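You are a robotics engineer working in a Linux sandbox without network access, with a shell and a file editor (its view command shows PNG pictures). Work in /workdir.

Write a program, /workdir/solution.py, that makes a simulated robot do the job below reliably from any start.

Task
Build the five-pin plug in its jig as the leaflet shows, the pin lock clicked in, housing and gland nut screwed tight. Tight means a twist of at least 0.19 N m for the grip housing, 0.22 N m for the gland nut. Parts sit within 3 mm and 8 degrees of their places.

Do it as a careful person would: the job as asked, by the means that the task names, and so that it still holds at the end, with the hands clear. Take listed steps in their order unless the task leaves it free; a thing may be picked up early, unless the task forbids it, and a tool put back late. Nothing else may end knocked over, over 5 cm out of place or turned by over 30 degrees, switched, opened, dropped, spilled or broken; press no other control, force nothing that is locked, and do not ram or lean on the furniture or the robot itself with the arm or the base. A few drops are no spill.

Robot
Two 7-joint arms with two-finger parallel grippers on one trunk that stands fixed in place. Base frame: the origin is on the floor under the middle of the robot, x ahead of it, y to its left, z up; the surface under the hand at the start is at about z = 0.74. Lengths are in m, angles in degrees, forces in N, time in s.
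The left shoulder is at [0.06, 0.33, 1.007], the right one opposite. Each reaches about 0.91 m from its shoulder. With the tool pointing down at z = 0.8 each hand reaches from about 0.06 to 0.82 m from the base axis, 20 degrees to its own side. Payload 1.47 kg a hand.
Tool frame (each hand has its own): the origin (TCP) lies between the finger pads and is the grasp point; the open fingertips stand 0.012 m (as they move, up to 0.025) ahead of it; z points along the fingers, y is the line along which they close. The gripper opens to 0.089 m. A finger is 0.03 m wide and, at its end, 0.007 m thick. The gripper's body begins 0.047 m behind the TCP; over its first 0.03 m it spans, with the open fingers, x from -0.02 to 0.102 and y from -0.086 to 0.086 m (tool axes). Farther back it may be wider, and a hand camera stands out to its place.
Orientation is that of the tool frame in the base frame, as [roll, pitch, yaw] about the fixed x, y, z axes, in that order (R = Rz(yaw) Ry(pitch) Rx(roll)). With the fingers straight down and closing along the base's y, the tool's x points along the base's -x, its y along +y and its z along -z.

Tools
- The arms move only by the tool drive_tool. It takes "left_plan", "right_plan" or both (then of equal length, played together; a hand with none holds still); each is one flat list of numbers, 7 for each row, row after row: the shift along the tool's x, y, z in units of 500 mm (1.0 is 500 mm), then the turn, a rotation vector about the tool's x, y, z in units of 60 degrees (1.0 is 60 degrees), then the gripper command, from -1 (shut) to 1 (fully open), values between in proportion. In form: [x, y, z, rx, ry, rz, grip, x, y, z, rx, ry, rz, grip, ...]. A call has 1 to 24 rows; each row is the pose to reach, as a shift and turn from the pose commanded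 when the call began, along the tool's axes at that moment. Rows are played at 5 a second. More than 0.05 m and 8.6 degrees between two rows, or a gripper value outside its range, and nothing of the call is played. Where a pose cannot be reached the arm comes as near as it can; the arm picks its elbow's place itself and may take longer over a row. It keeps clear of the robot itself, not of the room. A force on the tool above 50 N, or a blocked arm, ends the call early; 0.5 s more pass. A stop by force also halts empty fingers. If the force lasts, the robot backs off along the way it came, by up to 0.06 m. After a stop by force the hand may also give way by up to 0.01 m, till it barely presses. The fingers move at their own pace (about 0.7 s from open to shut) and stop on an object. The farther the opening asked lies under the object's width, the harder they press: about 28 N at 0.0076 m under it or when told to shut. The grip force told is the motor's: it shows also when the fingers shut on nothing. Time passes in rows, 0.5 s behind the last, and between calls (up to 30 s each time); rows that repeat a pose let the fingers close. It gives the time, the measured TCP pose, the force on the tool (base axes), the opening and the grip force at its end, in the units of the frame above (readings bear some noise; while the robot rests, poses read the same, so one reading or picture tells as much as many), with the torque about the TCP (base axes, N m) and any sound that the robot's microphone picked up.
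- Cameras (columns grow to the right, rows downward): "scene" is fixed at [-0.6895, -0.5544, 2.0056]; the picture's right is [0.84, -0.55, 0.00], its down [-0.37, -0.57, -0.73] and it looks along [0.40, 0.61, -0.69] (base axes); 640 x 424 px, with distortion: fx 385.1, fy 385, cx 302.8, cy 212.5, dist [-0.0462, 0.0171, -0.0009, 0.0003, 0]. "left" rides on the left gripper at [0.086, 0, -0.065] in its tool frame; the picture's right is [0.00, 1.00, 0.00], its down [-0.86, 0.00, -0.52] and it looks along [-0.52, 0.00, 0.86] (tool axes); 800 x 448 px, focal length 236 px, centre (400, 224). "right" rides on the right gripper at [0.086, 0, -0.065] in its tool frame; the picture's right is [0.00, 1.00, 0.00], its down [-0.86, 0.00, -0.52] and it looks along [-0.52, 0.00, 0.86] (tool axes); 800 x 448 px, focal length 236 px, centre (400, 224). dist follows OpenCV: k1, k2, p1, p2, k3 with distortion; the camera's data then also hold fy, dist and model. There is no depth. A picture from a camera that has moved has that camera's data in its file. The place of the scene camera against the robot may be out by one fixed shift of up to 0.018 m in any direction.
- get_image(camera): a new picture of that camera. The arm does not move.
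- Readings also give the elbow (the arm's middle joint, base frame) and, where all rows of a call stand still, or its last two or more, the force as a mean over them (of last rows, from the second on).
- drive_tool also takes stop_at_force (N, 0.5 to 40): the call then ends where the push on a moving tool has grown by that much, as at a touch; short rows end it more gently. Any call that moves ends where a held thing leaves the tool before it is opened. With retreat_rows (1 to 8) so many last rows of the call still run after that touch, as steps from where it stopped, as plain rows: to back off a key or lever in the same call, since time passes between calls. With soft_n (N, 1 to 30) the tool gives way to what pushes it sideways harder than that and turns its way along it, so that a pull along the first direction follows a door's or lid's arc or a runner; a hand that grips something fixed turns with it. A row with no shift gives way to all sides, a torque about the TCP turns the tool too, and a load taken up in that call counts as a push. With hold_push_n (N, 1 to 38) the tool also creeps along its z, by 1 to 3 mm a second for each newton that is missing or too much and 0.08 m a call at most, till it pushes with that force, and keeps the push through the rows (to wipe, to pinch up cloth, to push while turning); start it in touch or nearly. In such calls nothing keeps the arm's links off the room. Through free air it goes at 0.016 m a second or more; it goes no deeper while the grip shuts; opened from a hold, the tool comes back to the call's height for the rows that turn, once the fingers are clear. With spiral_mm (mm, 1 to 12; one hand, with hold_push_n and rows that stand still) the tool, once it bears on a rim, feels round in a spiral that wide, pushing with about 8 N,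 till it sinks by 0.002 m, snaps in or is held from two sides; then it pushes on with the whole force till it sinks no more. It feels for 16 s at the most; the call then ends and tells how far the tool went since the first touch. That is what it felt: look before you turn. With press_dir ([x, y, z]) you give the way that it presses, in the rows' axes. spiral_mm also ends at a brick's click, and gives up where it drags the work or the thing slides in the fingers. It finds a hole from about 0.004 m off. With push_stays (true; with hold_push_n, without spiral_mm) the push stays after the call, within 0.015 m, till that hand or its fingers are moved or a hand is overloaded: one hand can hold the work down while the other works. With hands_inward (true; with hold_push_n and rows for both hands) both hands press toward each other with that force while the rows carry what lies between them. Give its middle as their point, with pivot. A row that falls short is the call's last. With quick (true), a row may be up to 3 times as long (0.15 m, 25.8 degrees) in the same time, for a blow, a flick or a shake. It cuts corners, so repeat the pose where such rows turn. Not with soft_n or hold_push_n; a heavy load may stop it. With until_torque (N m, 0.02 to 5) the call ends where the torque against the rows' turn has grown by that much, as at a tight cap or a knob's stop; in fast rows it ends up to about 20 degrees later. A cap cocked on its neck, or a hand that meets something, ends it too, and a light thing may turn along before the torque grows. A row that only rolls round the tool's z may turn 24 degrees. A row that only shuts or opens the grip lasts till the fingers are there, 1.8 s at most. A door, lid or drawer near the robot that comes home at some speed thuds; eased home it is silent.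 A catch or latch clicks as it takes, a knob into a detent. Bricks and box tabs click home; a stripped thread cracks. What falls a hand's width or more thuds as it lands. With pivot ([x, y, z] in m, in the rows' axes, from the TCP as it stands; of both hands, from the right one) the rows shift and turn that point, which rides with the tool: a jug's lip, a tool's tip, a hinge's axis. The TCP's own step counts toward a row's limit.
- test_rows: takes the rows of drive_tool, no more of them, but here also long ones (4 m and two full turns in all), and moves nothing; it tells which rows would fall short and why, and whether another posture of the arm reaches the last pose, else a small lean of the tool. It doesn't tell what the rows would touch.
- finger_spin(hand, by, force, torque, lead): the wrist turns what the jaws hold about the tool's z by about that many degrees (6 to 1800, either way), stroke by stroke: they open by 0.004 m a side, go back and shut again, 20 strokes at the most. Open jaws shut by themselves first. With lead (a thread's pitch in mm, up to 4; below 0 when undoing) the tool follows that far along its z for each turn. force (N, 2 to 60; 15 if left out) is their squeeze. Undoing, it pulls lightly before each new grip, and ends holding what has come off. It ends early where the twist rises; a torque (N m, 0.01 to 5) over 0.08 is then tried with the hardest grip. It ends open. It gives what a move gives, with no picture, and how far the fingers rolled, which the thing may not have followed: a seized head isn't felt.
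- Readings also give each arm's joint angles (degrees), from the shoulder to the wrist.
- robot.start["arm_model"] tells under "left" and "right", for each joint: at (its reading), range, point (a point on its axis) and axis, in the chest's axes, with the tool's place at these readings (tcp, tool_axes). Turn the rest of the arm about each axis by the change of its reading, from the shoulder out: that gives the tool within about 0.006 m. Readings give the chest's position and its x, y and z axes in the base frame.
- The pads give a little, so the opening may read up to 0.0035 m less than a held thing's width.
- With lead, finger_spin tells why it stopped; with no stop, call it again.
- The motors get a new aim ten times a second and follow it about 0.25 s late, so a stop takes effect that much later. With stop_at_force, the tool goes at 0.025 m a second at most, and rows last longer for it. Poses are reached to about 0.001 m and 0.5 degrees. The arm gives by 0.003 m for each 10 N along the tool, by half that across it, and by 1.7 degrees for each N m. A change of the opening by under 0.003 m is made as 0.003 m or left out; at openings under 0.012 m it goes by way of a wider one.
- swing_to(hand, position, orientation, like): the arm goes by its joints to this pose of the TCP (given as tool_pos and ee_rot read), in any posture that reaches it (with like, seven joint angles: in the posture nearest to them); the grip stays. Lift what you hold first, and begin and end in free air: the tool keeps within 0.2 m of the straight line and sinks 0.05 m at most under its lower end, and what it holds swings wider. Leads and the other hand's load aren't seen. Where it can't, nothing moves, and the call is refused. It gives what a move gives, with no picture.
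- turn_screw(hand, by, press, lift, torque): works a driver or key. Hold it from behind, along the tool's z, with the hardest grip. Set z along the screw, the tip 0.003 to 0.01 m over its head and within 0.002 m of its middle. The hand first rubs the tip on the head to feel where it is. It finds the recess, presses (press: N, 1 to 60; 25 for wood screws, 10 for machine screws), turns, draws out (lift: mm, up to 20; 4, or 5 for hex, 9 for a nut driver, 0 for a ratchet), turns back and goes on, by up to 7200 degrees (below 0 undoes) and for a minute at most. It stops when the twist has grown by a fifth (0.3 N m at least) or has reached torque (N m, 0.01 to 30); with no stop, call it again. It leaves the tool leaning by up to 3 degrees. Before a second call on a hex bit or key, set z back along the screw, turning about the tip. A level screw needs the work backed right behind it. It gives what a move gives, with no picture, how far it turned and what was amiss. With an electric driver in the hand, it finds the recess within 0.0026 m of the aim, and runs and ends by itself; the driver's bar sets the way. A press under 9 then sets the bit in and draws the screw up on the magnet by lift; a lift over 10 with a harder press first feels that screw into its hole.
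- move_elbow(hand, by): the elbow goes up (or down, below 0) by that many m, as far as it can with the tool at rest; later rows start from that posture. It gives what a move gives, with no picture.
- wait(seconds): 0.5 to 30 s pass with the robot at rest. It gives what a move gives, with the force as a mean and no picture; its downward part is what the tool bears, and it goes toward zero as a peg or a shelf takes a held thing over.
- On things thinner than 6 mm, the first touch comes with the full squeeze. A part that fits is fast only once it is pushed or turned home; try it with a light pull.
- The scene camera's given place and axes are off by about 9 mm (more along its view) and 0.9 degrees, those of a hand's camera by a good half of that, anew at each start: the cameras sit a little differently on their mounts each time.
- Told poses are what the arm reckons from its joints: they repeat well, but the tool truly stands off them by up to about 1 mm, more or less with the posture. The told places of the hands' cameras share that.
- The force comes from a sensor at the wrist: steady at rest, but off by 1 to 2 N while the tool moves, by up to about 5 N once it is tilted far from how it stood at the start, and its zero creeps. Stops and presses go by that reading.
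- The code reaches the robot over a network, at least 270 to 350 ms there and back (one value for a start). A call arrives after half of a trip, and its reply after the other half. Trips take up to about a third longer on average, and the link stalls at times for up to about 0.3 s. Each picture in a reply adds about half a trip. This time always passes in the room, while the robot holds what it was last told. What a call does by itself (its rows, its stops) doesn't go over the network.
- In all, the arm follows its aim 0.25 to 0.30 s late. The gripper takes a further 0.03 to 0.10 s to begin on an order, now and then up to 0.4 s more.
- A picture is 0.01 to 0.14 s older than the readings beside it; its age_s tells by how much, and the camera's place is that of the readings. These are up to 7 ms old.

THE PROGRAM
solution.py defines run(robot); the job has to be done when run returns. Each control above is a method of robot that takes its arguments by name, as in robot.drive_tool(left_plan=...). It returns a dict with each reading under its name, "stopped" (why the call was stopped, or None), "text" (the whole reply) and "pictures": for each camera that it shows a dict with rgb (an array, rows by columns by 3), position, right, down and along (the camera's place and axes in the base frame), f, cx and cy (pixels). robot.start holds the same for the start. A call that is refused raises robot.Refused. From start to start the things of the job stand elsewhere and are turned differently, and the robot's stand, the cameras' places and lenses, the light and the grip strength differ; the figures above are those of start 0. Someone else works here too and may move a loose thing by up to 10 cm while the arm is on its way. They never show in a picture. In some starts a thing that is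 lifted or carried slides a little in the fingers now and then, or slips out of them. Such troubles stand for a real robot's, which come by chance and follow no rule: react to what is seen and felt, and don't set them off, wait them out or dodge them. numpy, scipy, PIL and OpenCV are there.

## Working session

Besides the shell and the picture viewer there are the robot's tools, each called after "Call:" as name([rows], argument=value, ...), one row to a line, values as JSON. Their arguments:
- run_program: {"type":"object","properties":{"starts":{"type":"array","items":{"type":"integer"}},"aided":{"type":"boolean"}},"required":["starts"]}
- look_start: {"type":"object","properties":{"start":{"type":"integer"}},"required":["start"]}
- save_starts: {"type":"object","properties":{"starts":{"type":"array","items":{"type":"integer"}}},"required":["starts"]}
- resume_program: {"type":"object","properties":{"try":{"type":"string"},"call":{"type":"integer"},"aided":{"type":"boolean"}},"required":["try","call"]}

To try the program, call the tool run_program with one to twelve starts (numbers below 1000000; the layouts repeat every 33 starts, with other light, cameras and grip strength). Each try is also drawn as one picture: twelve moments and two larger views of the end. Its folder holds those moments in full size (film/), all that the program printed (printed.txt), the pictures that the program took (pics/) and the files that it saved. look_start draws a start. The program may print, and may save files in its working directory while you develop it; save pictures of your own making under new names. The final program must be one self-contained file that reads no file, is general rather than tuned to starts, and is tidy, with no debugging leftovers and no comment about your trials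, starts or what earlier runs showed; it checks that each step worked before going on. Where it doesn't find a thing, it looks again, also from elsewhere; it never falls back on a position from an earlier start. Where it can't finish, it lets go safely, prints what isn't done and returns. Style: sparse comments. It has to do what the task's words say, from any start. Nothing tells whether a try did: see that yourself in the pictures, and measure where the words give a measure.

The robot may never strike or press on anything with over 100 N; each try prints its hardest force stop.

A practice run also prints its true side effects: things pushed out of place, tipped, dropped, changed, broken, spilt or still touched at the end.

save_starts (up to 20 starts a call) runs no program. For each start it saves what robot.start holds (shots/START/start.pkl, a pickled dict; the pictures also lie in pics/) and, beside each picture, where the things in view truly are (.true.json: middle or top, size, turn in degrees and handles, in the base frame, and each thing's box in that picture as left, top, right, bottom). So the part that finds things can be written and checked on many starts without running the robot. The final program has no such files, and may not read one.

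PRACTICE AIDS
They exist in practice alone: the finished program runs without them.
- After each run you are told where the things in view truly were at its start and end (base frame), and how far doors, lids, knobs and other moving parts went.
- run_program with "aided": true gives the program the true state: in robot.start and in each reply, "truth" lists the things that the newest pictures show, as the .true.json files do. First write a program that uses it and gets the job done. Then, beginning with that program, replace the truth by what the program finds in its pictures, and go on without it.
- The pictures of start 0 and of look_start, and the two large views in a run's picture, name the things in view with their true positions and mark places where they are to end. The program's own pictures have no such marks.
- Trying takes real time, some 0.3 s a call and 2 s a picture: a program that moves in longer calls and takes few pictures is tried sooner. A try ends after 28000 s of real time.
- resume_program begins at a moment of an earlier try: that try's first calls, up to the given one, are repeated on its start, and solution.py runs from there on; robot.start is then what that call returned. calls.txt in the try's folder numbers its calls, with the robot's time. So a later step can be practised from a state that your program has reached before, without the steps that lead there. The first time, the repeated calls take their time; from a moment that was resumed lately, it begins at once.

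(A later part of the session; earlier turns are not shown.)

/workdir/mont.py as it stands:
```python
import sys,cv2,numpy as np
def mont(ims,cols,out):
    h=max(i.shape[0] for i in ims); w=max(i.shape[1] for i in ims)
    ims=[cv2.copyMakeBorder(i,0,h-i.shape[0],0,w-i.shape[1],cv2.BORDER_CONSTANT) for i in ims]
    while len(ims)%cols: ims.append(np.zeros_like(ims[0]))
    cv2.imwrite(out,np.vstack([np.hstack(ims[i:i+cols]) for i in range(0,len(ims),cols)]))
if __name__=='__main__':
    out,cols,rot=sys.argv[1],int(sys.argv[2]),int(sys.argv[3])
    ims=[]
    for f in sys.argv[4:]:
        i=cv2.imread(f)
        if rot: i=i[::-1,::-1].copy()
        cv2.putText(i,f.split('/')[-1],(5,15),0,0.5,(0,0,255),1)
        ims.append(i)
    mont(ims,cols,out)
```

```bash
cd /workdir; cat src/f_job.py
```

```text
# ---------------------------------------------------------------- the job

SEAT = TABLE + 12
JIG_TOP = TABLE + 34
PIN_TOPS = SEAT + 82
NECK = SEAT + 155
TWIST = 0.35
SURVEY = ((440, 360), (620, 360), (620, 100), (440, 100))
WIDER_SURVEY = ((340, 200), (500, 560), (690, 480), (700, 230), (520, -40))


class Part:
    """A part and its seat: a spot on a base part or the jig, and the height of its foot above all, on the rim and home.

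    step: the spacing of tries; key: its turn against the base, if that matters; hidden: up to where it is covered;
    slack: how far above home it counts as in.
    """

    def __init__(self, shape, base, spot, clear, entry, home, step, key=None, hidden=0, slack=5):
        self.shape, self.base, self.spot, self.step, self.key, self.hidden = shape, base, spot, step, key, hidden
        self.name, self.is_pin = shape.name, shape in (PIN, EARTH)
        self.clear, self.entry, self.home, self.slack = clear, entry, home, slack
        self.lowest = max(home, PIN_TOPS + 3 - shape.low) if self.is_pin else home

    def seated(self, base):
        return frame(turn(z=bearing(base[:3, 0]) + (self.key or 0)), np.r_[apply(base, self.spot)[:2], self.home])

    def goal(self, base, z):
        pose = self.seated(base)
        key = None if self.key is None else bearing(pose[:3, 0])
        return Goal(np.r_[pose[:2, 3], z], key, lift=self.clear + 8 - z, pitch_limit=62)


FRONT_SHELL = Part(SHELL, None, 12 * UP, JIG_TOP, JIG_TOP, SEAT, 1.4, key=180, hidden=JIG_TOP + 2)
PINS = [Part(shape, FRONT_SHELL, hole + 58 * UP, PIN_TOPS, SEAT + 58, PIN_TOPS - shape.height, 1.8, hidden=SEAT + 69)
        for shape, hole in zip((EARTH, PIN, PIN, PIN, PIN), PIN_CIRCLE)]
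PIN_LOCK = Part(LOCK, FRONT_SHELL, 60 * UP, PIN_TOPS, PIN_TOPS, SEAT + 62, 0.9, key=0, hidden=SEAT + 66, slack=4)
GRIP_HOUSING = Part(HOUSING, FRONT_SHELL, 60 * UP, SEAT + 101, SEAT + 68, SEAT + 58, 1.4)
CORD_SEAL = Part(SEAL, GRIP_HOUSING, 105 * UP, NECK, NECK, NECK - 10, 1.1, hidden=NECK + 1)
CLAMP_RING = Part(RING, GRIP_HOUSING, 105 * UP, NECK + 11, NECK + 11, NECK, 0.9)
GLAND_NUT = Part(NUT, GRIP_HOUSING, 105 * UP, NECK + 14, NECK + 14, NECK - 4, 1.2, slack=10)
LOOSE = (FRONT_SHELL, PIN_LOCK, GRIP_HOUSING, CORD_SEAL, CLAMP_RING, GLAND_NUT)


class Job:
    def __init__(self, robot):
        self.link = Link(robot)
        self.arms = [Arm(self.link, side) for side in ('left', 'right')]
        self.bench = self.map = None
        self.placed, self.slots, self.set_down, self.misses = {}, {}, set(), []

    def use(self, arm):
        for other in self.arms:
            if other is not arm:
                other.park(self.bench)
        return arm

    def nearest(self, point):
        return min(self.arms, key=lambda arm: np.hypot(*(point - arm.shoulder)[:2]) + arm.sign)

    @property
    def main(self):
        return self.nearest(self.bench.jig[:3, 3])

    # ---- finding things

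    def survey(self, stops=SURVEY):
        views = []
        for arm in sorted(self.arms, key=lambda arm: arm.parked):
            self.use(arm).parked = False
            arm.grip(88.7)
            for x, y in stops:
                way = arm.unwound(ways_at((x, y * arm.sign, 1030), 180, -25))
                if self.bench is None:
                    arm.go(way, 5.0)
                else:
                    arm.travel(way, self.bench, 5.0)
                views.append(arm.look())
            if self.bench is None:
                arm.go(arm.unwound(ways_at((440, 400 * arm.sign, 1050), 180)), 5.0)
        return views

    def chart(self, views):
        self.map = BenchMap(views)
        (jig, a), (rack, b), (leaflet, c) = (self.map.footprint(110, 130), self.map.footprint(38, 196),
                                             self.map.footprint(50, 420, open_back=True))
        if min(a, b, c) < 0.5:
            raise Trouble('the jig, the pin rack or the leaflet was not found')
        self.bench = Bench(jig, rack, leaflet @ frame(origin=(-27, 0, 0)))
        self.bench.things.update({pin: rack @ frame(origin=(0, 30 * slot - 60, 6)) for slot, pin in enumerate(PINS)})

    def calibrate(self, arm, far_views):
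        """Solves for the camera's true mount and the jig's place, as this arm reckons it."""
        self.use(arm)
        jig, sights = self.bench.jig, []
        azimuth = bearing(jig[:3, 3] - arm.shoulder)
        for roll, pitch, distance in ((-30, 20, 110), (-105, 0, 90), (-180, -20, 110), (-180, 0, 150), (-255, 0, 90), (-330, 0, 100)):
            way = viewpoint(arm, self.bench, jig[:3, 3] + 34 * UP, [azimuth + roll], pitch=pitch, distance=distance)
            arm.travel(way, self.bench, 5.0)
            view = arm.look()
            starts = [jig] + [frame(jig[:3, :3], pose[:3, 3]) for _, pose in locate([view], JIG, jig[:3, 3])[:2]]
            sights.append((view, *max((fit([view], JIG, start, AFLOAT, (8, 6, 4, 3, 2)) for start in starts), key=second)))
        for _ in range(2):
            views, good = [sight[0] for sight in sights], [(view, seen) for view, seen, share in sights if share > 0.5]
            if len(good) < 4:
                raise Trouble(f'the {arm.side} camera could not be calibrated on the jig')
            arm.mount, arm.jig = solve_mount(arm.told_mount, good, jig)
            for view in views + far_views:
                view.renew()
            sights = [(view, *fit([view], JIG, arm.jig, AFLOAT)) for view in views[:6] + far_views]

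    def get_ready(self):
        self.bench = None
        for arm in sorted(self.arms, key=lambda arm: -arm.sign * arm.pose[1, 3]):
            arm.park()
        views = self.survey()
        self.chart(views)
        for arm in self.arms[::-1]:
            self.calibrate(arm, [view for view in views if view.arm is arm])
        self.chart(views)
        self.bench.jig = frame(self.main.jig[:3, :3], np.mean([arm.jig[:3, 3] for arm in self.arms], axis=0))
        for part in LOOSE:
            self.note(views, part)

    def look_round(self, arm, point, yaws=(-70, 70), skip=None):
        self.use(arm).grip(70)
        views = []
        for yaw in bearing(point - arm.shoulder) + 180 + np.array(yaws):
            arm.travel(viewpoint(arm, self.bench, point, [yaw], skip, distance=75), self.bench, 5.0)
            views.append(arm.look())
        return views

    def sort_pins(self):
        """Finds each pin in the rack and tells the earth pin by its green band."""
        rack = self.bench.rack[:3, 3]
        views = self.look_round(self.nearest(rack), rack + 75 * UP, (-150, -60))
        shift = frame(origin=onto_brass(views, [self.bench.things[pin] for pin in PINS], 14)[0])
        found = []
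        for pin in PINS:
            pose = shift @ self.bench.things[pin]
            step, cover = onto_brass(views, [pose], 4)
            pose[:3, 3] += step
            found.append((np.mean([view.banded(pose) for view in views]), cover, pose))
        earth = max(found, key=first)
        if min(map(second, found)) < 0.75 or earth[0] < 0.15:
            raise Trouble('the five pins were not made out in the rack')
        self.slots = dict(zip(PINS, [row[2] for row in sorted(found, key=lambda row: row is not earth)]))
        self.bench.rack = shift @ self.bench.rack
        self.bench.things.update(self.slots)

    def candidates(self, views, part, near=None):
        """Likely poses of a loose part, leaving out the places of other things."""
        return [(score, pose) for score, pose in locate(views, part.shape, near)
                if score > 0.45 and self.bench.gaps(apply(pose, part.shape.middle[None]), part)[0] > 0]

    def note(self, views, part):
        """Notes the likeliest place of a loose part; true if there is one."""
        def merit(row):
            score, pose = row
            misses = sum(other is part and np.linalg.norm(place - pose[:3, 3]) < 20 for other, place in self.misses)
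            return score + 0.06 * (abs(tilt_of(pose) - part.shape.rests[0]) < 1) - 0.15 * misses

        found = self.candidates(views, part)
        if found:
            self.bench.things[part] = max(found, key=merit)[1]
        return bool(found)

    def search(self, part):
        """Looks for a part on the plug, in the rack and all over the bench."""
        if self.on_plug(part):
            return
        if part.is_pin:
            top = apply(self.slots[part], 70 * UP)
            if onto_brass(self.look_round(self.nearest(top), top, (-150, -60)), [self.slots[part]], 3)[1] > 0.8:
                self.bench.things[part] = self.slots[part]
                return
        views = []
        for stops in (SURVEY, WIDER_SURVEY):
            views += self.survey(stops)
            self.map = BenchMap(views)
            for other in LOOSE:
                if other is not part and other not in self.placed:
                    self.note(views, other)
            if self.note(views, part):
                break
        else:
            raise Trouble(f'the {part.name} was not found')
        skin = apply(self.bench.things[part], part.shape.skin)
        if self.bench.gaps(skin, part).min() < 3:
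            middle = skin.mean(0)
            views = self.look_round(self.nearest(middle), middle, (-70, 0, 70), part)
            self.bench.things[part] = self.leaning(views, part, middle + 8 * UP, (40, 40, 12))

    def leaning(self, views, part, centre, span, floor=0):
        """The pose of a part that leans on something, with its middle within span of the centre."""
        for view, pin in itertools.product(views, PINS if part.is_pin else ()):
            if pin is not part and pin in self.bench.things:
                view.hide(pin.shape, self.bench.things[pin])
        return tumbled(views, part.shape, centre - span, centre + span, floor)

    def on_plug(self, part, least=0.5):
        """Looks at a seat and notes its part as placed or as caught on the rim; false if it is not there."""
        shape, arm, things = part.shape, self.main, self.bench.things
        home = part.seated(self.base_of(arm, part))
        lifts = np.arange(0, 1 if part.is_pin else part.entry - part.home + 3, 4)
        top, things[part] = apply(home, UP * (shape.height - 5)), frame(origin=UP * lifts[-1]) @ home
        views = self.look_round(arm, top, skip=part)

        def judged(start, spread, reaches=(6, 4, 3, 2, 1.5), bonus=0.0):
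            pose, share = fit(views, shape, start, spread, reaches, floor=part.hidden)
            coloured = min(view.coloured(shape, pose, part.hidden) for view in views)
            sunk = apply(home, shape.middle)[2] - apply(pose, shape.middle)[2]
            return (share + bonus) * (share > least and coloured > 0.7 and sunk < 8), pose

        results = [judged(home, (1, 1, 1, 0.5, 0.5, 3), (3, 2, 1.5), 0.1)]
        results += [judged(frame(origin=UP * lift) @ home, (3, 3, 3, 4, 4, 5)) for lift in lifts]
        if max(map(first, results)) < 0.62:
            views += self.look_round(arm, top, (0,), part)
            centre = np.r_[home[:2, 3], part.entry + max(shape.radius, 20)]
            start = self.leaning(views, part, centre, (55, 55, 30), part.hidden)
            results.append(judged(start, (2, 2, 2, 4, 4, 4), (2, 1.5), -0.05))
        score, things[part] = max(results, key=first)
        off = np.linalg.norm((things[part] - home)[:3, 3] * [0.5, 0.5, 1])
        if not score:
            del things[part]
        elif off < part.slack and (part.is_pin or tilt_of(things[part]) < 5):
            self.settle(part, things[part], arm)
        return score > 0

    def racked(self, part):
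        return part.is_pin and tilt_of(self.bench.things[part]) < 20

    def inspect(self, view, part):
        """Finds a loose part anew in a close view, or forgets its place; true if it is where it was thought to be."""
        shape, believed = part.shape, self.bench.things[part]
        if self.racked(part):
            found, pose = onto_brass([view], [believed], 3)[1] > 0.7, believed
        else:
            results = []
            for start in [believed] + [pose for _, pose in self.candidates([view], part, believed[:3, 3])[:5]]:
                pose, share = fit([view], shape, start)
                if shape.holes and tilt_of(pose) < 20:
                    pose, green = key_turned([view], pose, shape.holes[0][1])
                    pose, share = fit([view], shape, pose)
                    share *= min(1, green / 0.15)
                results.append((share + (view.overlap(shape, pose) or 0) + 0.05 * (pose[:3, 2] @ believed[:3, 2] > 0.98), pose))
            score, pose = max(results, key=first)
            found = score > 1.05
        self.bench.things[part] = pose
        if not found:
            del self.bench.things[part]
            self.misses.append((part, believed[:3, 3]))
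        return found and np.linalg.norm(pose[:3, 3] - believed[:3, 3]) < 15 and pose[:3, 2] @ believed[:3, 2] > 0.94

    # ---- taking and putting down

    def free_spots(self, near):
        """Bare places on the bench that the arms reach with ease, the handiest first."""
        spots = self.map.grid[::5, ::5].reshape(-1, 3)
        room = cv2.distanceTransform((self.map.bare > 0.9).astype(np.uint8), cv2.DIST_L2, 5)[::5, ::5].ravel() * self.map.CELL
        for part, pose in self.bench.things.items():
            room = np.minimum(room, part.shape.distance(unapply(pose, spots)))
        ways = ways_at(spots + 50 * UP, -180)
        cost = np.hypot(*(spots - near)[:, :2].T) + 8 * np.maximum(95 - room, 0) + 3 * np.maximum(430 - spots[:, 0], 0)
        cost += sum(3 * np.maximum(arm.posture(ways)[0] - 540, 0) for arm in (self.main, self.nearest(near)))
        chosen = []
        for spot in spots[np.argsort(cost + 1e4 * (room < 50))[:300]]:
            if all(np.linalg.norm(spot - other) > 70 for other in chosen):
                chosen.append(spot)
        return chosen[:3]

    def resting_goals(self, part, near, tilts):
        """Goals on the bench, each with the pose it leads to; fingertips may reach past a pin and land first."""
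        spots = self.free_spots(near)
        for tilt, spot, swing in itertools.product(tilts, spots, (70, -70, 110, -110, 0)):
            toward = bearing(self.nearest(spot).shoulder - spot) + swing
            if tilt % 180 or not swing:
                pose = part.shape.resting(spot, tilt, toward)
                yield Goal(pose[:3, 3] + 11 * UP * part.is_pin, toward if tilt % 180 else None, tilt), pose

    def direct_grasp(self, part, pose, arms):
        if tilt_of(pose) < 20 or part.is_pin:
            return choose_grasp(arms, self.bench, part, pose, part.goal(self.base_of(arms[0], part), part.lowest), final=True)

    def plan(self, part, arms, aside):
        """A grasp and where to put the part down (None if it goes straight into the plug), or None."""
        pose = self.bench.things[part]
        direct = None if aside else self.direct_grasp(part, pose, arms)
        if direct and (direct.cost < 45 or part in self.set_down or part.is_pin):
            return direct, None
        tilts = sorted(part.shape.rests + (() if part.is_pin else part.shape.leans))
        tilts = [tilt for tilt in tilts if tilt == 0 or (tilt < 180 and tilt_of(pose) > 20)]
        best = np.inf, direct and (direct, None)
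        for goal, rest in self.resting_goals(part, pose[:3, 3], tilts):
            grasp = choose_grasp(arms, self.bench, part, pose, goal)
            if grasp:
                after = 0 if aside or goal.tilt < 45 else self.cost_of_raising(part, rest)
                best = min(best, (after, (grasp, goal)), key=first)
                if after < 25:
                    break
        return best[1]

    def cost_of_raising(self, part, pose):
        if part.is_pin:
            return 0 if self.direct_grasp(part, pose, self.arms) else np.inf
        grasp = choose_grasp(self.arms, self.bench, part, pose, Goal(np.r_[apply(pose, part.shape.middle)[:2], TABLE]))
        return grasp.cost if grasp else np.inf

    def pick(self, part, grasp, aside):
        """Takes a part; gives the arm and where to put it down, or None if the part is not where it was."""
        shape, things, racked = part.shape, self.bench.things, self.racked(part)
        arm, point = self.use(grasp.arm), apply(things[part], grasp.taken)
        arm.grip(max(opening_for(grasp.width), 60))
        arm.travel(viewpoint(arm, self.bench, point, grasp.way[3] + np.array([-70, 70]), part, distance=100), self.bench, 5.0)
        views = [arm.look()]
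        choice = self.inspect(views[0], part) and self.plan(part, [arm], aside)
        if not choice:
            return None
        seen = things[part]
        grasp, goal = choice
        arm.grip(opening_for(grasp.width))
        arm.travel(raised(grasp.way, HOVER), self.bench)
        views.append(arm.look())
        pose = frame(origin=onto_brass(views, [seen], 4)[0]) @ seen if racked else seen
        pose, _ = fit(views, shape, pose, (3, 3, 1, 0.7, 0.7, 3), (3, 2, 1.5), floor=TABLE + 40 * racked)
        if not racked and fit(views[1:], shape, pose, (0.01,) * 6, (1.5,))[1] < 0.25:
            return None
        way = grasp.way.copy()
        way[:3] += apply(pose, grasp.taken) - apply(seen, grasp.taken)
        way[3] += wrap(bearing(pose[:3, 2]) - bearing(seen[:3, 2])) if 30 < tilt_of(pose) < 150 else 0
        arm.go(raised(way, HOVER), 0.8)
        if arm.feel(way, 6, 5) and arm.way[2] > way[2] + 3:
            raise Trouble(f'the fingers met something above the {part.name}')
        arm.grip(grasp.width - 10)
        if not arm.holds() or not -5.5 < arm.opening - grasp.width < 5:
            raise Trouble(f'the {part.name} was not gripped')
        held = np.linalg.inv(arm.pose) @ pose
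        held[1, 3] -= apply(held, grasp.taken)[1]
        del things[part]
        arm.load = part, held
        arm.go(raised(way, HOVER if racked else 30), step=10)
        return arm, goal

    def in_hand(self, arm, view):
        """Follows the held part as it slides down, swivels or rolls between the pads."""
        part, held = arm.load
        pose, axes = view.tool @ held, tool_axes(arm.way[3])
        pads = apply(view.tool, UP * (fingertip(arm.opening) - 7))
        kept, share = fit([view], part.shape, pose, (0.3, 0.4, 0.5, 0.3, 0.4, 0.3), (1.5, 1.5), axes, pivot=pads)
        best = share + 0.12, kept
        keyed = part.key is not None and tilt_of(pose) < 20
        changes = [(drop, 0, 0) for drop in range(-4, 17, 4)] + [(0, 8, 0), (0, -8, 0)]
        for drop, swivel, twist in changes + [(0, 0, twist) for twist in (5, -5) if keyed]:
            spin = turn(*axes @ [0, swivel, twist])
            start = frame(spin, pads - spin @ pads - drop * UP) @ pose
            slid, met = fit([view], part.shape, start, (0.3, 0.4, 4, 0.3, 4, 4 if keyed else 0.3), (5, 3, 2, 1.5), axes, pivot=pads)
            shift = slid[:3, 3] - pose[:3, 3]
            # Glints on a pin mimic small shifts, and things seldom slide upward.
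            if not part.is_pin or abs(shift[2]) > 3 or abs(shift).max() > 7:
                best = max(best, (met - 0.12 * (shift[2] > 2), slid), key=first)
        arm.load = part, np.linalg.inv(view.tool) @ best[1]

    def put_down(self, arm, goals):
        part, shape = arm.load[0], arm.load[0].shape
        for goal in goals:
            way, cost = choose_place(arm, self.bench, part, arm.load[1], arm.opening, goal)
            if np.isfinite(cost):
                break
        else:
            raise Trouble(f'no room to put the {part.name} down')
        arm.travel(raised(way, 25), self.bench)
        self.in_hand(arm, arm.look())
        way = goal.way_near(arm.load[1], way)
        arm.go(raised(way, 15))
        arm.feel(raised(way, -8 - 11 * part.is_pin), 3)
        pose, tilt = arm.pose @ arm.load[1], min(shape.rests, key=lambda tilt: abs(tilt - goal.tilt))
        arm.release(arm.opening + 12)
        self.bench.things[part] = shape.resting(apply(pose, shape.middle), tilt, bearing(pose[:3, 2] if tilt % 180 else pose[:3, 0]))
        self.set_down.add(part)
        arm.withdraw(45)

    # ---- putting in

    def settle(self, part, pose, arm):
        self.placed[part] = np.linalg.inv(arm.jig) @ pose
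        self.bench.things[part] = self.bench.jig @ self.placed[part]

    def base_of(self, arm, part):
        return arm.jig if part.base is None else arm.jig @ self.placed[part.base]

    def line_up(self, arm, part, way):
        """Looks at the held part and its seat together; gives the way that brings the part home."""
        view = arm.look()
        self.in_hand(arm, view)
        view.hide(part.shape, view.tool @ arm.load[1])
        base = self.base_of(arm, part)
        shape, floor = (JIG, 0) if part.base is None else (part.base.shape, JIG_TOP + 2)
        seen, share = fit([view], shape, base, (0.7, 0.7, 0.3, 0.1, 0.1, 0.1), (2, 1.5), floor=floor)
        return part.goal(seen if share > 0.35 else base, part.home).way_near(arm.load[1], way)

    def insert(self, arm, part):
        """Lowers a part into its seat, trying around it while it stands on the rim, and lets go."""
        way, cost = choose_place(arm, self.bench, part, arm.load[1], arm.opening, part.goal(self.base_of(arm, part), part.lowest))
        if not np.isfinite(cost):
            raise Trouble(f'the {part.name} cannot be put in with this grasp')
        arm.travel(raised(way, part.clear + 12 - part.lowest), self.bench)
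        over, clear = part.entry + 3 - part.home, part.clear - part.home
        for offsets in search_pattern(part.step):
            aim = self.line_up(arm, part, way)
            depth, done = -3, part.slack
            if part.is_pin:
                depth = max(0, PIN_TOPS + 2.5 - apply(tool_frame(aim), hand_points(arm.opening))[:, 2].min())
                done = over - 14
            arm.go(raised(aim, clear + 5), 1.0)
            if part.clear == part.entry or not arm.feel(raised(aim, over + 1), 4, 5):
                for x, y, twist in offsets:
                    way = aim + ways_at(turn(z=aim[3]) @ [x, y, 0], 0 if part.key is None else twist)
                    arm.go(raised(way, over), 0.8)
                    arm.feel(raised(way, depth), 4, 2.5)
                    if done < arm.way[2] - aim[2] < over - 6:
                        arm.feel(raised(way, depth), 7, 2.5)
                    if arm.way[2] - aim[2] < done:
                        arm.release(arm.opening + 10)
                        return arm.withdraw(40)
                    arm.go(raised(way, over), step=10)
            arm.go(raised(aim, clear + 12), step=10)
        raise Trouble(f'the {part.name} does not go in')

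    def move(self, part, aside=False):
        """Takes a part into the plug or to a handier place; false if no hand can get at it."""
        choice = self.plan(part, self.arms, aside)
        if choice:
            arm, goal = self.pick(part, choice[0], aside) or (None, None)
            if goal:
                self.put_down(arm, [goal])
            elif arm:
                self.insert(arm, part)
                self.on_plug(part, least=0.33)
        return bool(choice)

    def make_room(self, part):
        """Frees a hemmed-in part by taking a neighbour away, or else by pushing it into the open."""
        things = self.bench.things
        middle = apply(things[part], part.shape.middle)
        if not self.inspect(self.look_round(self.nearest(middle), middle, (0,), part)[0], part) or self.move(part):
            return
        gaps = {other: other.shape.distance(unapply(things[other], middle)) for other in LOOSE
                if other in things and other is not part and other not in self.placed}
        near = {other: things.pop(other) for other in sorted(gaps, key=gaps.get) if gaps[other] < 110}
        to_blame = near and self.plan(part, self.arms, False)
        things.update(near)
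        if to_blame and any(self.move(other, aside=True) for other in near):
            return
        on_table = apply(things[part], part.shape.skin)[:, 2].min() < TABLE + 4
        push = on_table and choose_push(self.arms, self.bench, part)
        if not push:
            raise Trouble(f'the {part.name} cannot be reached')
        arm, start, end = push
        self.use(arm).grip(0)
        arm.travel(raised(start, HOVER), self.bench, 0.8)
        del things[part]
        if arm.feel(start, 4, 5) and arm.way[2] > start[2] + 2:
            raise Trouble(f'the fingers met something beside the {part.name}')
        arm.feel(end, 8, 4)
        arm.line(arm.way + 0.15 * (start - end))
        arm.line(raised(arm.way, part.shape.height + 10), 15)

    def put_in(self, part):
        try:
            for _ in range(10):
                if part not in self.bench.things:
                    self.search(part)
                if part in self.placed:
                    return
                if not self.move(part):
                    self.make_room(part)
            raise Trouble(f'the {part.name} could not be put in')
        except Exception:
            self.bench.things.pop(part, None)
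            raise

    # ---- clicking and screwing

    def over_plug(self, part, z, opening, lift):
        """Brings the nearer hand over a part of the plug, as upright as its reach allows; gives the way down at z."""
        arm = self.use(self.main)
        arm.grip(opening)
        axis = (arm.jig @ self.placed[part])[:2, 3]
        yaw = bearing(np.r_[axis, 0] - arm.shoulder) + 180

        def upright(height):
            ways = arm.unwound(ways_at((*axis, height), yaw, -np.arange(0, 15, 0.5)))
            return ways[np.argmax(arm.strain(ways) <= 1)]

        arm.travel(upright(z + lift), self.bench, 0.8)
        return arm, upright(z)

    def click_lock(self):
        """Presses on the lock's stem with shut fingers till it is heard to snap in."""
        arm, way = self.over_plug(FRONT_SHELL, PIN_LOCK.home + LOCK.height + fingertip(0) - 8, 0, 28)
        if not arm.feel(way, 3):
            raise Trouble('the stem of the pin lock was not felt')
        for force in (14, 20, 25, 30):
            if not self.link.snapped:
                arm.stay(6, hold_push_n=force)
        arm.go(raised(way, 28), 2.0, 15)
        if not self.link.snapped:
            raise Trouble('the pin lock did not click')

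    def tighten(self, part, grip, lead, foot):
        """Screws a part down till it holds the twist; the fingertips take it at grip over its foot, which ends at foot."""
        shape = part.shape
        width = 2 * shape.radius_at(np.mean(shape.zone))
        arm, way = self.over_plug(part, part.home + grip + fingertip(width), width + 18, shape.height - grip + 12)
        if arm.feel(way, 6, 5):
            raise Trouble(f'the fingers met something beside the {part.name}')
        tight = any(arm.spin(720, lead, TWIST) for _ in range(3))
        arm.withdraw(10)
        pose = arm.jig @ self.placed[part]
        pose[2, 3] = foot
        views = self.look_round(arm, apply(pose, UP * (shape.height - 10)), skip=part)
        pose, share = fit(views, shape, pose, (2, 2, 3, 0.3, 0.3, 0.1))
        if not tight or share < 0.3 or abs(pose[2, 3] - foot) > 2.5:
            raise Trouble(f'the {part.name} is not screwed down tight')
        self.settle(part, pose, arm)

    # ---- the leaflet's steps

    def steps(self):
        def putting_in(*parts):
            return [(f'putting in the {part.name}', partial(self.put_in, part)) for part in parts]

        return [('finding the things', self.get_ready), ('finding the pins', self.sort_pins),
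                *putting_in(FRONT_SHELL, *PINS, PIN_LOCK), ('clicking the pin lock in', self.click_lock),
                *putting_in(GRIP_HOUSING),
                ('tightening the grip housing', partial(self.tighten, GRIP_HOUSING, 52, 4, NECK - HOUSING.height)),
                *putting_in(CORD_SEAL, CLAMP_RING, GLAND_NUT),
                ('tightening the gland nut', partial(self.tighten, GLAND_NUT, 6, 3, NECK - 14))]

    def recover(self):
        """Lifts the hands clear after a mishap and puts down what they still hold."""
        for arm in self.arms:
            if arm.load is None and arm.holds():
                arm.release(arm.opening + 10)
            if not arm.parked:
                arm.line(raised(arm.way, max(40, TABLE + 140 - arm.way[2])), 15)
            if arm.load:
                part = arm.load[0]
                tilts = sorted(part.shape.rests + part.shape.leans, key=lambda tilt: abs(tilt - tilt_of(arm.pose @ arm.load[1])))
                self.put_down(arm, map(first, self.resting_goals(part, arm.way[:3], tilts)))

    def attempt(self, name, step):
        for failures in range(6):
            try:
                if failures:
                    self.recover()
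                step()
                return True
            except Exception as trouble:
                print(f'While {name}: {trouble}')
        return False

    def run(self):
        steps = self.steps()
        while steps and self.attempt(*steps[0]):
            steps.pop(0)
        if steps:
            print('Not done:', ', '.join(dict.fromkeys(map(first, steps))))
            with suppress(Exception):
                self.recover()
        for arm in self.arms:
            with suppress(Exception):
                arm.park(self.bench)


def run(robot):
    Job(robot).run()
```

```bash
cd /workdir; cat t17.py; cat exp6.py; cat devrun.py; cat edit.py; cat ev.sh ev2.sh lg.sh tries.py; cat v/stub.py
```

```text
from lab import *
R=pickle.load(open('v/inhand.pkl','rb'))
P=[r for r in R if r[2].endswith(' pin') and r[4]['tilt']<5]; print(len(P))
for run,i,nm,F,t in P:
    shape=PIN if nm[0]=='b' else EARTH; c=np.array(t['centre'])*1e3; k=F[0][0]
    e0=apply(k,shape.middle)-c
    small=[s for p,s in F[1:] if not(abs((p-k)[2,3])>3 or abs((p-k)[:3,3]).max()>7)]
    big=[(s-0.12*((p-k)[2,3]>2),p) for p,s in F[1:] if abs((p-k)[2,3])>3 or abs((p-k)[:3,3]).max()>7]
    b=max(big,key=first); bar=max(small+[F[0][1]])
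    if b[0]>bar+0.0 or b[0]>F[0][1]+0.12 or abs(e0).max()>2.5: print(run,i,'kept %.2f bar %.2f big %.2f'%(F[0][1],bar,b[0]),'e0',np.round(e0,1),'e1',np.round(apply(b[1],shape.middle)-c,1),'tilt',round(tilt_of(b[1])))
"""capture range of the lock and the ring"""
from devrun import *
import devrun
def patch(job,spy,log):
    oi=Job.insert
    def insert(s,arm,part):
        if part not in (PIN_LOCK,CLAMP_RING): return oi(s,arm,part)
        way,cost=choose_place(arm,s.bench,part,arm.load[1],arm.opening,part.goal(s.base_of(arm,part),part.lowest))
        arm.travel(raised(way,part.clear+12-part.lowest),s.bench)
        over=part.entry+3-part.home; aim=s.line_up(arm,part,way); D=over-10
        h=lambda: arm.way[2]-aim[2]
        offs=[(0,0,0)]+[(*r*heading(a)[:2],t) for r,t in((1,0),(1.6,0),(2.2,0),(1,2.5)) for a in np.arange(4)*90+r*50+t*20]
        for x,y,t in offs:
            way=aim+ways_at([x,y,0],t*(part is PIN_LOCK)); res=[]
            arm.go(raised(way,over),0.8)
            arm.feel(raised(way,D),4,2.5); res.append(h())
            if res[-1]>D+2:
                arm.feel(raised(way,D),10,2.5); res.append(h())
            if res[-1]>D+2:
                w=arm.way; w[:2]=way[:2]; w[3:]=way[3:]
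                rows=[tool_frame(w+ways_at(1.5*min(1,i/3)*heading(40*i),2.5*np.sin(i*1.1)*(part is PIN_LOCK))) for i in range(20)]+[tool_frame(w)]
                arm.drive(rows,hold_push_n=5); arm.reckon(0); res.append(h())
            log('!!! TRY',part.name,np.round([x,y,t],1),np.round(res,1),np.round(arm.read('force'),1))
            arm.go(raised(way,over),step=10)
        arm.go(raised(aim,over+12),step=10)
        return oi(s,arm,part)
    Job.insert=insert
def run(robot): devrun.run(robot,patch)
"""dev wrapper: runs the core with logging"""
import sys,time,traceback,pickle
sys.path.insert(0,'/workdir')
import lab
from lab import *
from hook import Spy
LOG=open('dev.txt','w',buffering=1)
quiet=None
ORDER=[FRONT_SHELL,*PINS,PIN_LOCK,GRIP_HOUSING,CORD_SEAL,CLAMP_RING,GLAND_NUT]
def log(*a): print(*a,file=LOG)
def run(robot,patch=None):
    spy=Spy(robot); job=Job(spy)
    def tnow(): return spy.last['time']
    def pr(*a):
        log('!!!',*a)
        if sys.exc_info()[0] not in (None,Trouble): log(traceback.format_exc()); print(traceback.format_exc()[-150:]); raise SystemExit
    lab.print=pr
    def truth_err(shape,pose):
        tr=spy.log[-1]['truth'] if spy.log else None
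        if not tr: return ''
        c=[(np.linalg.norm(apply(true_pose(t),shape.middle)-apply(pose,shape.middle)),t) for t in tr if t['name']==shape.name.replace('earth','green-banded earth')]
        if not c: return 'no truth'
        t=min(c,key=first)[1]; tp=true_pose(t)
        k=wrap(bearing(pose[:3,0])-bearing(tp[:3,0])) if shape.holes and t['tilt']<20 else wrap(bearing(pose[:3,2])-t['yaw']) if 30<t['tilt']<150 else 0
        return f"err{np.round(apply(pose,shape.middle)-apply(tp,shape.middle),1)} key{k:.1f} truetilt {t['tilt']}"
    oc=Link.call
    def call(s,control,**kw):
        r=oc(s,control,**kw)
        if control!='get_image':
            h=kw.get('hand') or ('left' if 'left_plan' in kw else 'right')
            opts={k:v for k,v in kw.items() if not k.endswith('_plan') and k not in('hand','position','orientation','like')}
            extra={k:v for k,v in r.items() if not k.startswith(('left','right','chest','stopped')) and k not in('text','time','truth','pictures','stopped')}
            a=job.arms[h=='right']
            log(f"      . t{r['time']} {h[0]} {control[:5]} n{len(kw.get(h+'_plan',[]))//7} {opts or ''} {np.round(a.way,1)} F{r[h+'_force']} Mz{r[h+'_moment'][2]} w{a.opening:.1f} g{r[h+'_grip_force']} q{','.join(str(round(x)) for x in r[h+'_joint angles'])} {extra or ''} {(r['stopped'] or '').replace('the force on the tool changed by as much as was asked','TOUCH')[:110]}")
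        return r
    Link.call=call
    of=lab.fit
    def fit_(views,shape,pose,*a,**kw):
        p,s=of(views,shape,pose,*a,**kw)
        if quiet is not None: quiet.append(s)
        else: log(f"    fit {shape.name} v{len(views)} #{len(spy.log)-1} share {s:.2f} at {np.round(p[:3,3],1)} moved {np.round(apply(p,shape.middle)-apply(pose,shape.middle),1)} tilt {tilt_of(p):.1f} x{bearing(p[:3,0]):.1f}",truth_err(shape,p) if shape.name in NAMES or shape is EARTH else '')
        spy.log[-1].setdefault('fits',[]).append((shape.name,p,s,views[-1].camera,len(views)))
        return p,s
    lab.fit=fit_
    def trace(cls,name,show=lambda *a,**k:''):
        f=getattr(cls,name)
        def g(s,*a,**k):
            log(f"  > t{tnow()} {name} {show(s,*a,**k)}"); spy.tag=name
            return f(s,*a,**k)
        setattr(cls,name,g)
    for n in ('survey','calibrate','click_lock','tighten','sort_pins','recover','make_room'): trace(Job,n)
    trace(Job,'pick',lambda s,p,*a:f"{p.name} {np.round(s.bench.things[p][:3,3])} tilt {tilt_of(s.bench.things[p]):.0f}")
    trace(Job,'put_down',lambda s,arm,goals:f"{arm.load[0].name}")
    trace(Job,'put_in',lambda s,p:f"=========== {p.name}")
    trace(Job,'insert',lambda s,arm,p:p.name); trace(Job,'on_plug',lambda s,p,**k:p.name)
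    op=Job.on_plug
    def op_(s,p,**k):
        r=op(s,p,**k); spy.log[-1]['on_plug']=(ORDER.index(p),r,p in s.placed,p.seated(s.base_of(s.main,p)))
        log('  > ONPLUG',p.name,r,'placed' if p in s.placed else 'NOT PLACED'); return r
    Job.on_plug=op_
    oc2=View.coloured
    def col(s,*a):
        r=oc2(s,*a); log(f'    colour {r:.2f}'); return r
    View.coloured=col
    ob=lab.onto_brass
    def ob_(v,p,span):
        r=ob(v,p,span); log('    brass',len(v),len(p),r[0][:2],round(float(r[1]),2)); return r
    lab.onto_brass=ob_
    osm=lab.solve_mount
    def sm(t,sights,jig):
        m,j=osm(t,sights,jig); log('  > MOUNT',len(sights),(np.linalg.inv(t)@m)[:3,3],rotation_of((np.linalg.inv(t)@m)[:3,:3]),j[:3,3],round(bearing(j[:3,0]),2)); return m,j
    lab.solve_mount=sm
    oi=Job.in_hand
    def ih(s,arm,view):
        shape=arm.load[0].shape; before=truth_err(shape,view.tool@arm.load[1]); h0=arm.load[1]
        global quiet
        quiet=[]; r=oi(s,arm,view); sh,quiet=quiet,None
        r=bool(np.linalg.norm(apply(arm.load[1],shape.middle)-apply(h0,shape.middle))>1.5)
        log(f"  > INHAND {shape.name} slid={r} before {before}",f"after {truth_err(shape,view.tool@arm.load[1])} d{np.round(apply(arm.load[1],shape.middle)-apply(h0,shape.middle),1)} r{rotation_of(arm.load[1][:3,:3]@h0[:3,:3].T)[1]:.1f} shares {sh[0]:.2f} {max(sh[1:]):.2f}")
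        return r
    Job.in_hand=ih
    og=lab.choose_grasp
    def cg(arms,bench,p,pose,goal,*a,**k):
        t=time.time(); g=og(arms,bench,p,pose,goal,*a,**k)
        if g: log(f"    grasp {p.name}:",g and (g.arm.side,np.round(g.way,1),round(g.cost,1),np.round(goal.foot),goal.tilt),f'{time.time()-t:.1f}s')
        return g
    lab.choose_grasp=cg
    if patch: patch(job,spy,log)
    t0=time.time()
    try: job.run()
    except SystemExit: pass
    except Exception: log(traceback.format_exc()); print(traceback.format_exc()[-200:])
    for a in job.arms:
        d=np.linalg.inv(a.told_mount)@a.mount; log('mount',a.side,d[:3,3],Rotation.from_matrix(d[:3,:3]).as_rotvec(degrees=True),np.median(a.offsets[:12],axis=0) if a.offsets else '')
    log('real',round(time.time()-t0))
    for e in spy.log: e['mount']=job.arms[e['side']=='right'].mount; e['offset']=np.median(job.arms[e['side']=='right'].offsets[:12] or [np.zeros(3)],axis=0)
    spy.save()
def sub(p,*pairs):
    s=open(p).read()
    for a,b in pairs:
        assert s.count(a)==1,(p,a,s.count(a))
        s=s.replace(a,b)
    open(p,'w').write(s)
def span(p,a,b,new):
    s=open(p).read(); assert s.count(a)==1,(a,s.count(a)); i=s.index(a); j=s.index(b,i) if b else len(s)
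    open(p,'w').write(s[:i]+new+s[j:])
#!/bin/bash
# events of runs
for r in runs/$1*; do echo "== $r $(grep -c TOUCH $r/dev.txt) touches; picks $(grep -c '> t.* pick' $r/dev.txt); $(tail -1 $r/dev.txt)"; grep -E "slid=True|!!!|Error|Trouble|NOT PLACED|> t.* survey|heard" $r/dev.txt | sed 's/ key0.0//g; s/truetilt/tt/g; s/ q[-0-9,]*//' | grep -v "hold_push.*snap" | tr -s ' ' | cut -c1-200 | head -${2:-14}; done
#!/bin/bash
for r in runs/$1*; do echo "== $r $(tail -1 $r/dev.txt)"; grep -E "!!!|Error" $r/dev.txt | grep -v "slipped out" | sed 's/!!! //; s/While putting in the [a-z ]*: /> /' | tr -s ' ' | uniq -c | sed 's/^ *1 //; s/^ *//' | tr '\n' ';' | sed 's/;INJECT/\nINJECT/g; s/LANDED [a-z ]*/→/g; s/INJECT //g' | cut -c1-260; echo; done
#!/bin/bash
# lg.sh run from-pattern nlines [grep-v pattern]
awk -v p="$2" '$0~p{f=1} f' runs/$1/dev.txt | sed 's/ q[-0-9,]*//; s/stopped in row [0-9]* ([a-z]* hand): //; s/; the commanded.*//; s/.stop_at_force.: /saf/; s/ key0.0//; s/np.float64//' | tr -s ' ' | grep -v -E "${4:-^$}" | cut -c1-190 | head -$3
import re,glob,sys,collections
S=collections.defaultdict(list)
for f in sorted(sum((glob.glob(f'runs/{p}*/dev.txt') for p in sys.argv[1:]),[])):
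    cur=None
    for l in open(f):
        m=re.search(r'> t[\d.]+ (\w+) ?(.*)',l)
        if m:
            if cur and cur[1]: S[cur[0]].append((f.split('/')[1],cur[1]))
            cur=(m[2].strip(),[]) if m[1]=='insert' else None
        elif cur and 'stop_at_force' in l:
            w=re.search(r"\} \[([^\]]*)\]",l)[1].split(); cur[1].append((int(re.search(r"force': (\d+)",l)[1]),float(w[2]),'TOUCH' in l))
for k,v in S.items():
    base=1+(k.endswith('pin') or k in('grip housing',))
    n=[sum(a==4 for a,_,_ in t)-base+1 for _,t in v]
    print(k,len(v),sorted(collections.Counter(n).items()))
    for (r,t),c in zip(v,n):
        if c>2 and k in('pin lock','clamp ring','gland nut','cord seal'): print('    ',r,' '.join(f"{z-t[-1][1]:.1f}{'*' if a>4 else ''}" for a,z,_ in t[:14]))
import sys; sys.path.insert(0,'/workdir')
from devrun import run
```

```bash
cd /workdir; cat t16.py; cat lab.py; ls runs | tail -50 | tr '\n' ' '; df -h . | tail -1
```

```text
from lab import *
R=[]
for f in sorted(glob.glob('runs/0*/log.pkl')):
    for i,e in enumerate(pickle.load(open(f,'rb'))['log']):
        F=[x for x in e.get('fits',[]) if x[0] in NAMES or x[0]=='earth pin']
        if e['tag'] in('insert','put_down') and len(F)>=9 and e['truth']:
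            nm=F[0][0]; F=[x for x in F if x[0]==nm]; full=nm.replace('earth','green-banded earth'); shape=NAMES[full]
            T=[t for t in e['truth'] if t['name']==full]
            if not T: continue
            t=min(T,key=lambda t:np.linalg.norm(np.array(t['centre'])*1e3-apply(F[0][1],shape.middle)))
            R.append((f.split('/')[1],i,nm,[(x[1],x[2]) for x in F],t))
pickle.dump(R,open('v/inhand.pkl','wb'))
import sys,glob,pickle,types,json,time
sys.path.insert(0,'/workdir')
src=''.join(open(f).read() for f in sorted(glob.glob('/workdir/src/[a-z]_*.py')))
open('/tmp/core_all.py','w').write(src)
exec(compile(src,'/tmp/core_all.py','exec'))
from mont import mont
np.set_printoptions(precision=2,suppress=True,linewidth=200)
CN=Rotation.from_matrix(np.array([[0,1,0],[-0.8558,0,-0.5173],[-0.5173,0,0.8558]]).T).as_matrix()
M0=frame(CN,[86,0,-64.1])
NAMES={'front shell':SHELL,'pin lock':LOCK,'grip housing':HOUSING,'cord seal':SEAL,'clamp ring':RING,'gland nut':NUT,'brass pin':PIN,'green-banded earth pin':EARTH}
def true_pose(t):
    s=NAMES[t['name']]; c=np.array(t['centre'])*1e3
    R=turn(z=t['yaw'])@turn(y=t['tilt']) if t['tilt']>20 else turn(z=t['yaw']-90)
    if s is SHELL and t['tilt']<20: c=c-2*R[:,0]
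    return frame(R,c-R@s.middle)
def load(path):
    D=pickle.load(open(path+'/log.pkl','rb'))
    arms={h:types.SimpleNamespace(mount=M0.copy(),gain=np.ones(3,np.float32),side=h) for h in('left','right')}
    V=[]
    for e in D['log']:
        p=e['pic']; h=e['side']
        C=Rotation.from_matrix(np.array([p['right'],p['down'],p['along']]).T).as_matrix()
        tool=frame(C,np.array(p['position'])*1e3)@np.linalg.inv(M0)
        v=View(arms[h],p,tool,e['state'][h+'_width']*1e3); v.tag=e['tag']; v.truth=e['truth']; v.rgb=p['rgb']; v.state=e['state']; V.append(v)
    return V
def truths(V):
    T={}
    for v in V:
        for t in v.truth or []:
            if t['name']!='brass pin': T[t['name']]=t
    return T
def labels(v):
    im=np.full(v.rgb.shape,90,np.uint8)
    for k,c in (('teal',(110,110,0)),('white',(255,255,255)),('dark',(0,0,0)),('red',(0,0,255)),('brass',(0,220,255))): im[v.masks[k]]=c
    im[~v.free]=im[~v.free]//2+np.uint8([100,0,100])
    return im
def overlay(v,shape,pose,size=400,floor=0,margin=10,meas=False):
    P,px,n,s=v.measure(shape,pose,1.5,floor); uv=v.project(apply(pose,P))
    al=v.project(apply(pose,shape.rings)).reshape(-1,2); al=np.vstack([al,uv])
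    lo,hi=al.min(0)-margin,al.max(0)+margin; c=(lo+hi)/2; k=size/max(hi-lo)
    A=np.array([[k,0,size/2-k*c[0]],[0,k,size/2-k*c[1]]])
    im=cv2.warpAffine(v.rgb[:,:,::-1].copy(),A,(size,size),flags=cv2.INTER_CUBIC); im=(255*(im/255.)**0.7).astype(np.uint8)
    e=((uv-px)*n).sum(1)
    for p,ok in zip(uv,(s>4)&(abs(e)<0.8)): cv2.circle(im,tuple(np.round((A@np.r_[p,1])*16).astype(int)),16,(255,80,0) if ok and shape.colour in('white','brass') else (0,255,255) if ok else (255,0,255),-1,cv2.LINE_AA,4)
    return im[::-1,::-1].copy()
def calib(views,jig):
    seeds=[];use=[]
    for v in views:
        g=locate([v],JIG,jig[:3,3])
        if g and g[0][0]>0.5:
            p,q=fit([v],JIG,frame(jig[:3,:3],g[0][1][:3,3]),reaches=(6,4,3,2))
            if q>0.4: seeds.append(p); use.append(v)
    p,q=fit(use,JIG,jig,seeds=seeds,reaches=(2,2,1.5))
    return p,q,len(use)
def crop(v,p,r=45,size=400):
    p=np.array(p,float); c=v.project(p); d=np.linalg.norm(v.camera[:3,3]-p); k=size/(2*r*v.focal/d)
    A=np.array([[k,0,size/2-k*c[0]],[0,k,size/2-k*c[1]]])
    im=cv2.warpAffine(v.rgb[:,:,::-1].copy(),A,(size,size),flags=cv2.INTER_CUBIC); return (255*(im/255.)**0.6).astype(np.uint8)[::-1,::-1]
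def sheet(ims,cols,name='v/m.png'):
    ims=list(ims)+[0*ims[0]]*(-len(ims)%cols)
    cv2.imwrite(name,np.vstack([np.hstack(ims[i:i+cols]) for i in range(0,len(ims),cols)]))
def loadm(path):
    V=load(path); D=pickle.load(open(path+'/log.pkl','rb'))
    for v,e in zip(V,D['log']):
        v.arm.mount=e['mount']@np.linalg.inv(Arm_told)@Arm_told; v.tool=v.tool@M0@np.linalg.inv(Arm_told); v.tool[:3,3]+=e['offset']; v.renew(); v.fits=e.get('fits',[]); v.on_plug=e.get('on_plug')
    return V
Arm_told=frame(turn(y=-31.15) @ turn(z=90), (86, 0, -64.1))
def loadp(path):
    """views from the pics of a plain run, calibrated anew"""
    from PIL import Image
    arms={h:types.SimpleNamespace(mount=Arm_told.copy(),gain=np.ones(3,np.float32),side=h) for h in('left','right')}; V={}
    for f in sorted(glob.glob(path+'/pics/*.json')):
        n,h=f.split('/')[-1][:-5].split('_')
        if n=='000' or h=='scene': continue
        p=json.load(open(f)); p['rgb']=np.array(Image.open(f[:-4]+'png').convert('RGB'))
        C=Rotation.from_matrix(np.array([p['right'],p['down'],p['along']]).T).as_matrix()
        v=View(arms[h],p,frame(C,np.array(p['position'])*1e3)@np.linalg.inv(Arm_told),70); v.rgb=p['rgb']; V[int(n)]=v
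    return V
class Log:
    """lazy views of a dev run"""
    def __init__(s,run):
        s.E=pickle.load(open(f'/workdir/runs/{run}/log.pkl','rb'))['log']; s.c={}
        s.arms={h:types.SimpleNamespace(mount=None,gain=np.ones(3,np.float32),side=h) for h in('left','right')}
    def __len__(s): return len(s.E)
    def __getitem__(s,i):
        if i not in s.c:
            e=s.E[i]; p=e['pic']; a=s.arms[e['side']]; a.mount=e['mount']
            C=Rotation.from_matrix(np.array([p['right'],p['down'],p['along']]).T).as_matrix()
            tool=frame(C,np.array(p['position'])*1e3)@np.linalg.inv(Arm_told); tool[:3,3]+=e['offset']
            v=View(a,p,tool,e['state'][e['side']+'_width']*1e3); v.tag,v.truth,v.rgb,v.fits,v.on_plug=e['tag'],e['truth'],p['rgb'],e.get('fits',[]),e.get('on_plug')
            if len(s.c)>25: s.c.pop(next(iter(s.c)))
            s.c[i]=v
        return s.c[i]
    def near(s,p,lo,hi,n=2):
        c=sorted((np.linalg.norm(np.array(e['pic']['position'])*1e3-p),i) for i,e in enumerate(s.E) if lo<=i<hi)
        return [i for _,i in c[:n+6] if s[i].sample(s[i].free,np.array([p]))[0]][:n]
025_start1 025_start15 025_start5 025_start6 025_start8 025_start9 026_start45 026_start63 027_start15 027_start2 027_start24 027_start6 027_start63 027_start7 028_start0 028_start1 028_start5 028_start8 029_start11 029_start12 029_start16 029_start17 030_start16 030_start17 030_start18 030_start19 032_start13 032_start22 033_start14 033_start20 033_start21 033_start23 033_start25 033_start26 033_start30 033_start31 034_start17 034_start19 035_start16 035_start17 035_start18 035_start19 036_start18 036_start26 /dev/vda        252G   11G   71G  13% /
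```

```bash
cd /workdir; grep TRY runs/036_start18/dev.txt | tr -s ' ' | cut -c1-120; grep -h "TRY" runs/036_start26/dev.txt | head -3
```

```text
!!! TRY pin lock [0 0 0] [18.7 18.8 0.9] [-2.1 -0.6 3.4]
!!! TRY pin lock [0.6 0.8 0. ] [18.7 18.7 1.5] [-0.8 -0.8 -0.1]
!!! TRY pin lock [-0.8 0.6 0. ] [13.2] [-0.4 -0.3 0.4]
!!! TRY pin lock [-0.6 -0.8 0. ] [18.8 18.6 0.7] [-1. 1.3 4.6]
!!! TRY pin lock [ 0.8 -0.6 0. ] [19.1 19.5 0.9] [-2.4 0.8 4.1]
!!! TRY pin lock [0.3 1.6 0. ] [18.9 18.3 1. ] [-1.8 -1.5 4.3]
!!! TRY pin lock [-1.6 0.3 0. ] [12.5] [ 0.5 -0.2 0.3]
!!! TRY pin lock [-0.3 -1.6 0. ] [19. 19. 0.7] [-0.1 0.7 4. ]
!!! TRY pin lock [ 1.6 -0.3 0. ] [19.4 19.5 9.4] [-1. 0.1 0.4]
!!! TRY pin lock [-0.8 2.1 0. ] [18.9 13.7] [-0.3 -0.4 0.4]
!!! TRY pin lock [-2.1 -0.8 0. ] [18.3 12.9] [ 0.1 0.6 -0.2]
!!! TRY pin lock [ 0.8 -2.1 0. ] [20.3 20.3 20.2] [-0.7 0. 4.4]
!!! TRY pin lock [2.1 0.8 0. ] [20.2 20.1 20.2] [ 0.5 -0.7 4. ]
!!! TRY pin lock [-0.2 1. 2.5] [19.7 19.3 1.6] [ 0.4 -2.7 1.7]
!!! TRY pin lock [-1. -0.2 2.5] [17.5 12.6] [0.4 0.1 0.2]
!!! TRY pin lock [ 0.2 -1. 2.5] [18.1 18.2 1. ] [-1.8 0.8 3.9]
!!! TRY pin lock [1. 0.2 2.5] [18.7 18.8 0.6] [-2.8 0.4 4.4]
!!! TRY clamp ring [0 0 0] [3.6] [-0.5 -0.2 -0.3]
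!!! TRY clamp ring [0.6 0.8 0. ] [10.3 4.4] [-1. -0.9 0. ]
!!! TRY clamp ring [-0.8 0.6 0. ] [9.7 4.8] [-0.3 -0.5 0.3]
!!! TRY clamp ring [-0.6 -0.8 0. ] [12.2 3.7] [-0.4 -0.4 0. ]
!!! TRY clamp ring [ 0.8 -0.6 0. ] [11.4 9.2 9.2] [-0.7 -0.7 4. ]
!!! TRY clamp ring [0.3 1.6 0. ] [11. 9.8 10.2] [-0.3 -1.1 5.1]
!!! TRY clamp ring [-1.6 0.3 0. ] [11.8 4. ] [ 0. -0.5 -0.1]
!!! TRY clamp ring [-0.3 -1.6 0. ] [12.3 7.9 1.2] [-1.3 0.9 5.6]
!!! TRY clamp ring [ 1.6 -0.3 0. ] [10.4 9.4 9.6] [-0.6 -0.6 5.3]
!!! TRY clamp ring [-0.8 2.1 0. ] [11.6 10.1 10.7] [0.2 0.2 4.8]
!!! TRY clamp ring [-2.1 -0.8 0. ] [10.9 3.7] [0.1 0. 0. ]
!!! TRY clamp ring [ 0.8 -2.1 0. ] [10. 4.3] [-0.4 0.5 0. ]
!!! TRY clamp ring [2.1 0.8 0. ] [10.8 9.8 10. ] [-0.8 -0.8 5.3]
!!! TRY clamp ring [-0.2 1. 2.5] [11.1 9.8 10.4] [0.5 0.6 4. ]
!!! TRY clamp ring [-1. -0.2 2.5] [3.8] [-0.6 -0.1 -0.3]
!!! TRY clamp ring [ 0.2 -1. 2.5] [9.8 5.2] [-0.4 0. 0.5]
!!! TRY clamp ring [1. 0.2 2.5] [10.6 9.4 0.4] [-1.4 0.3 5.2]
```

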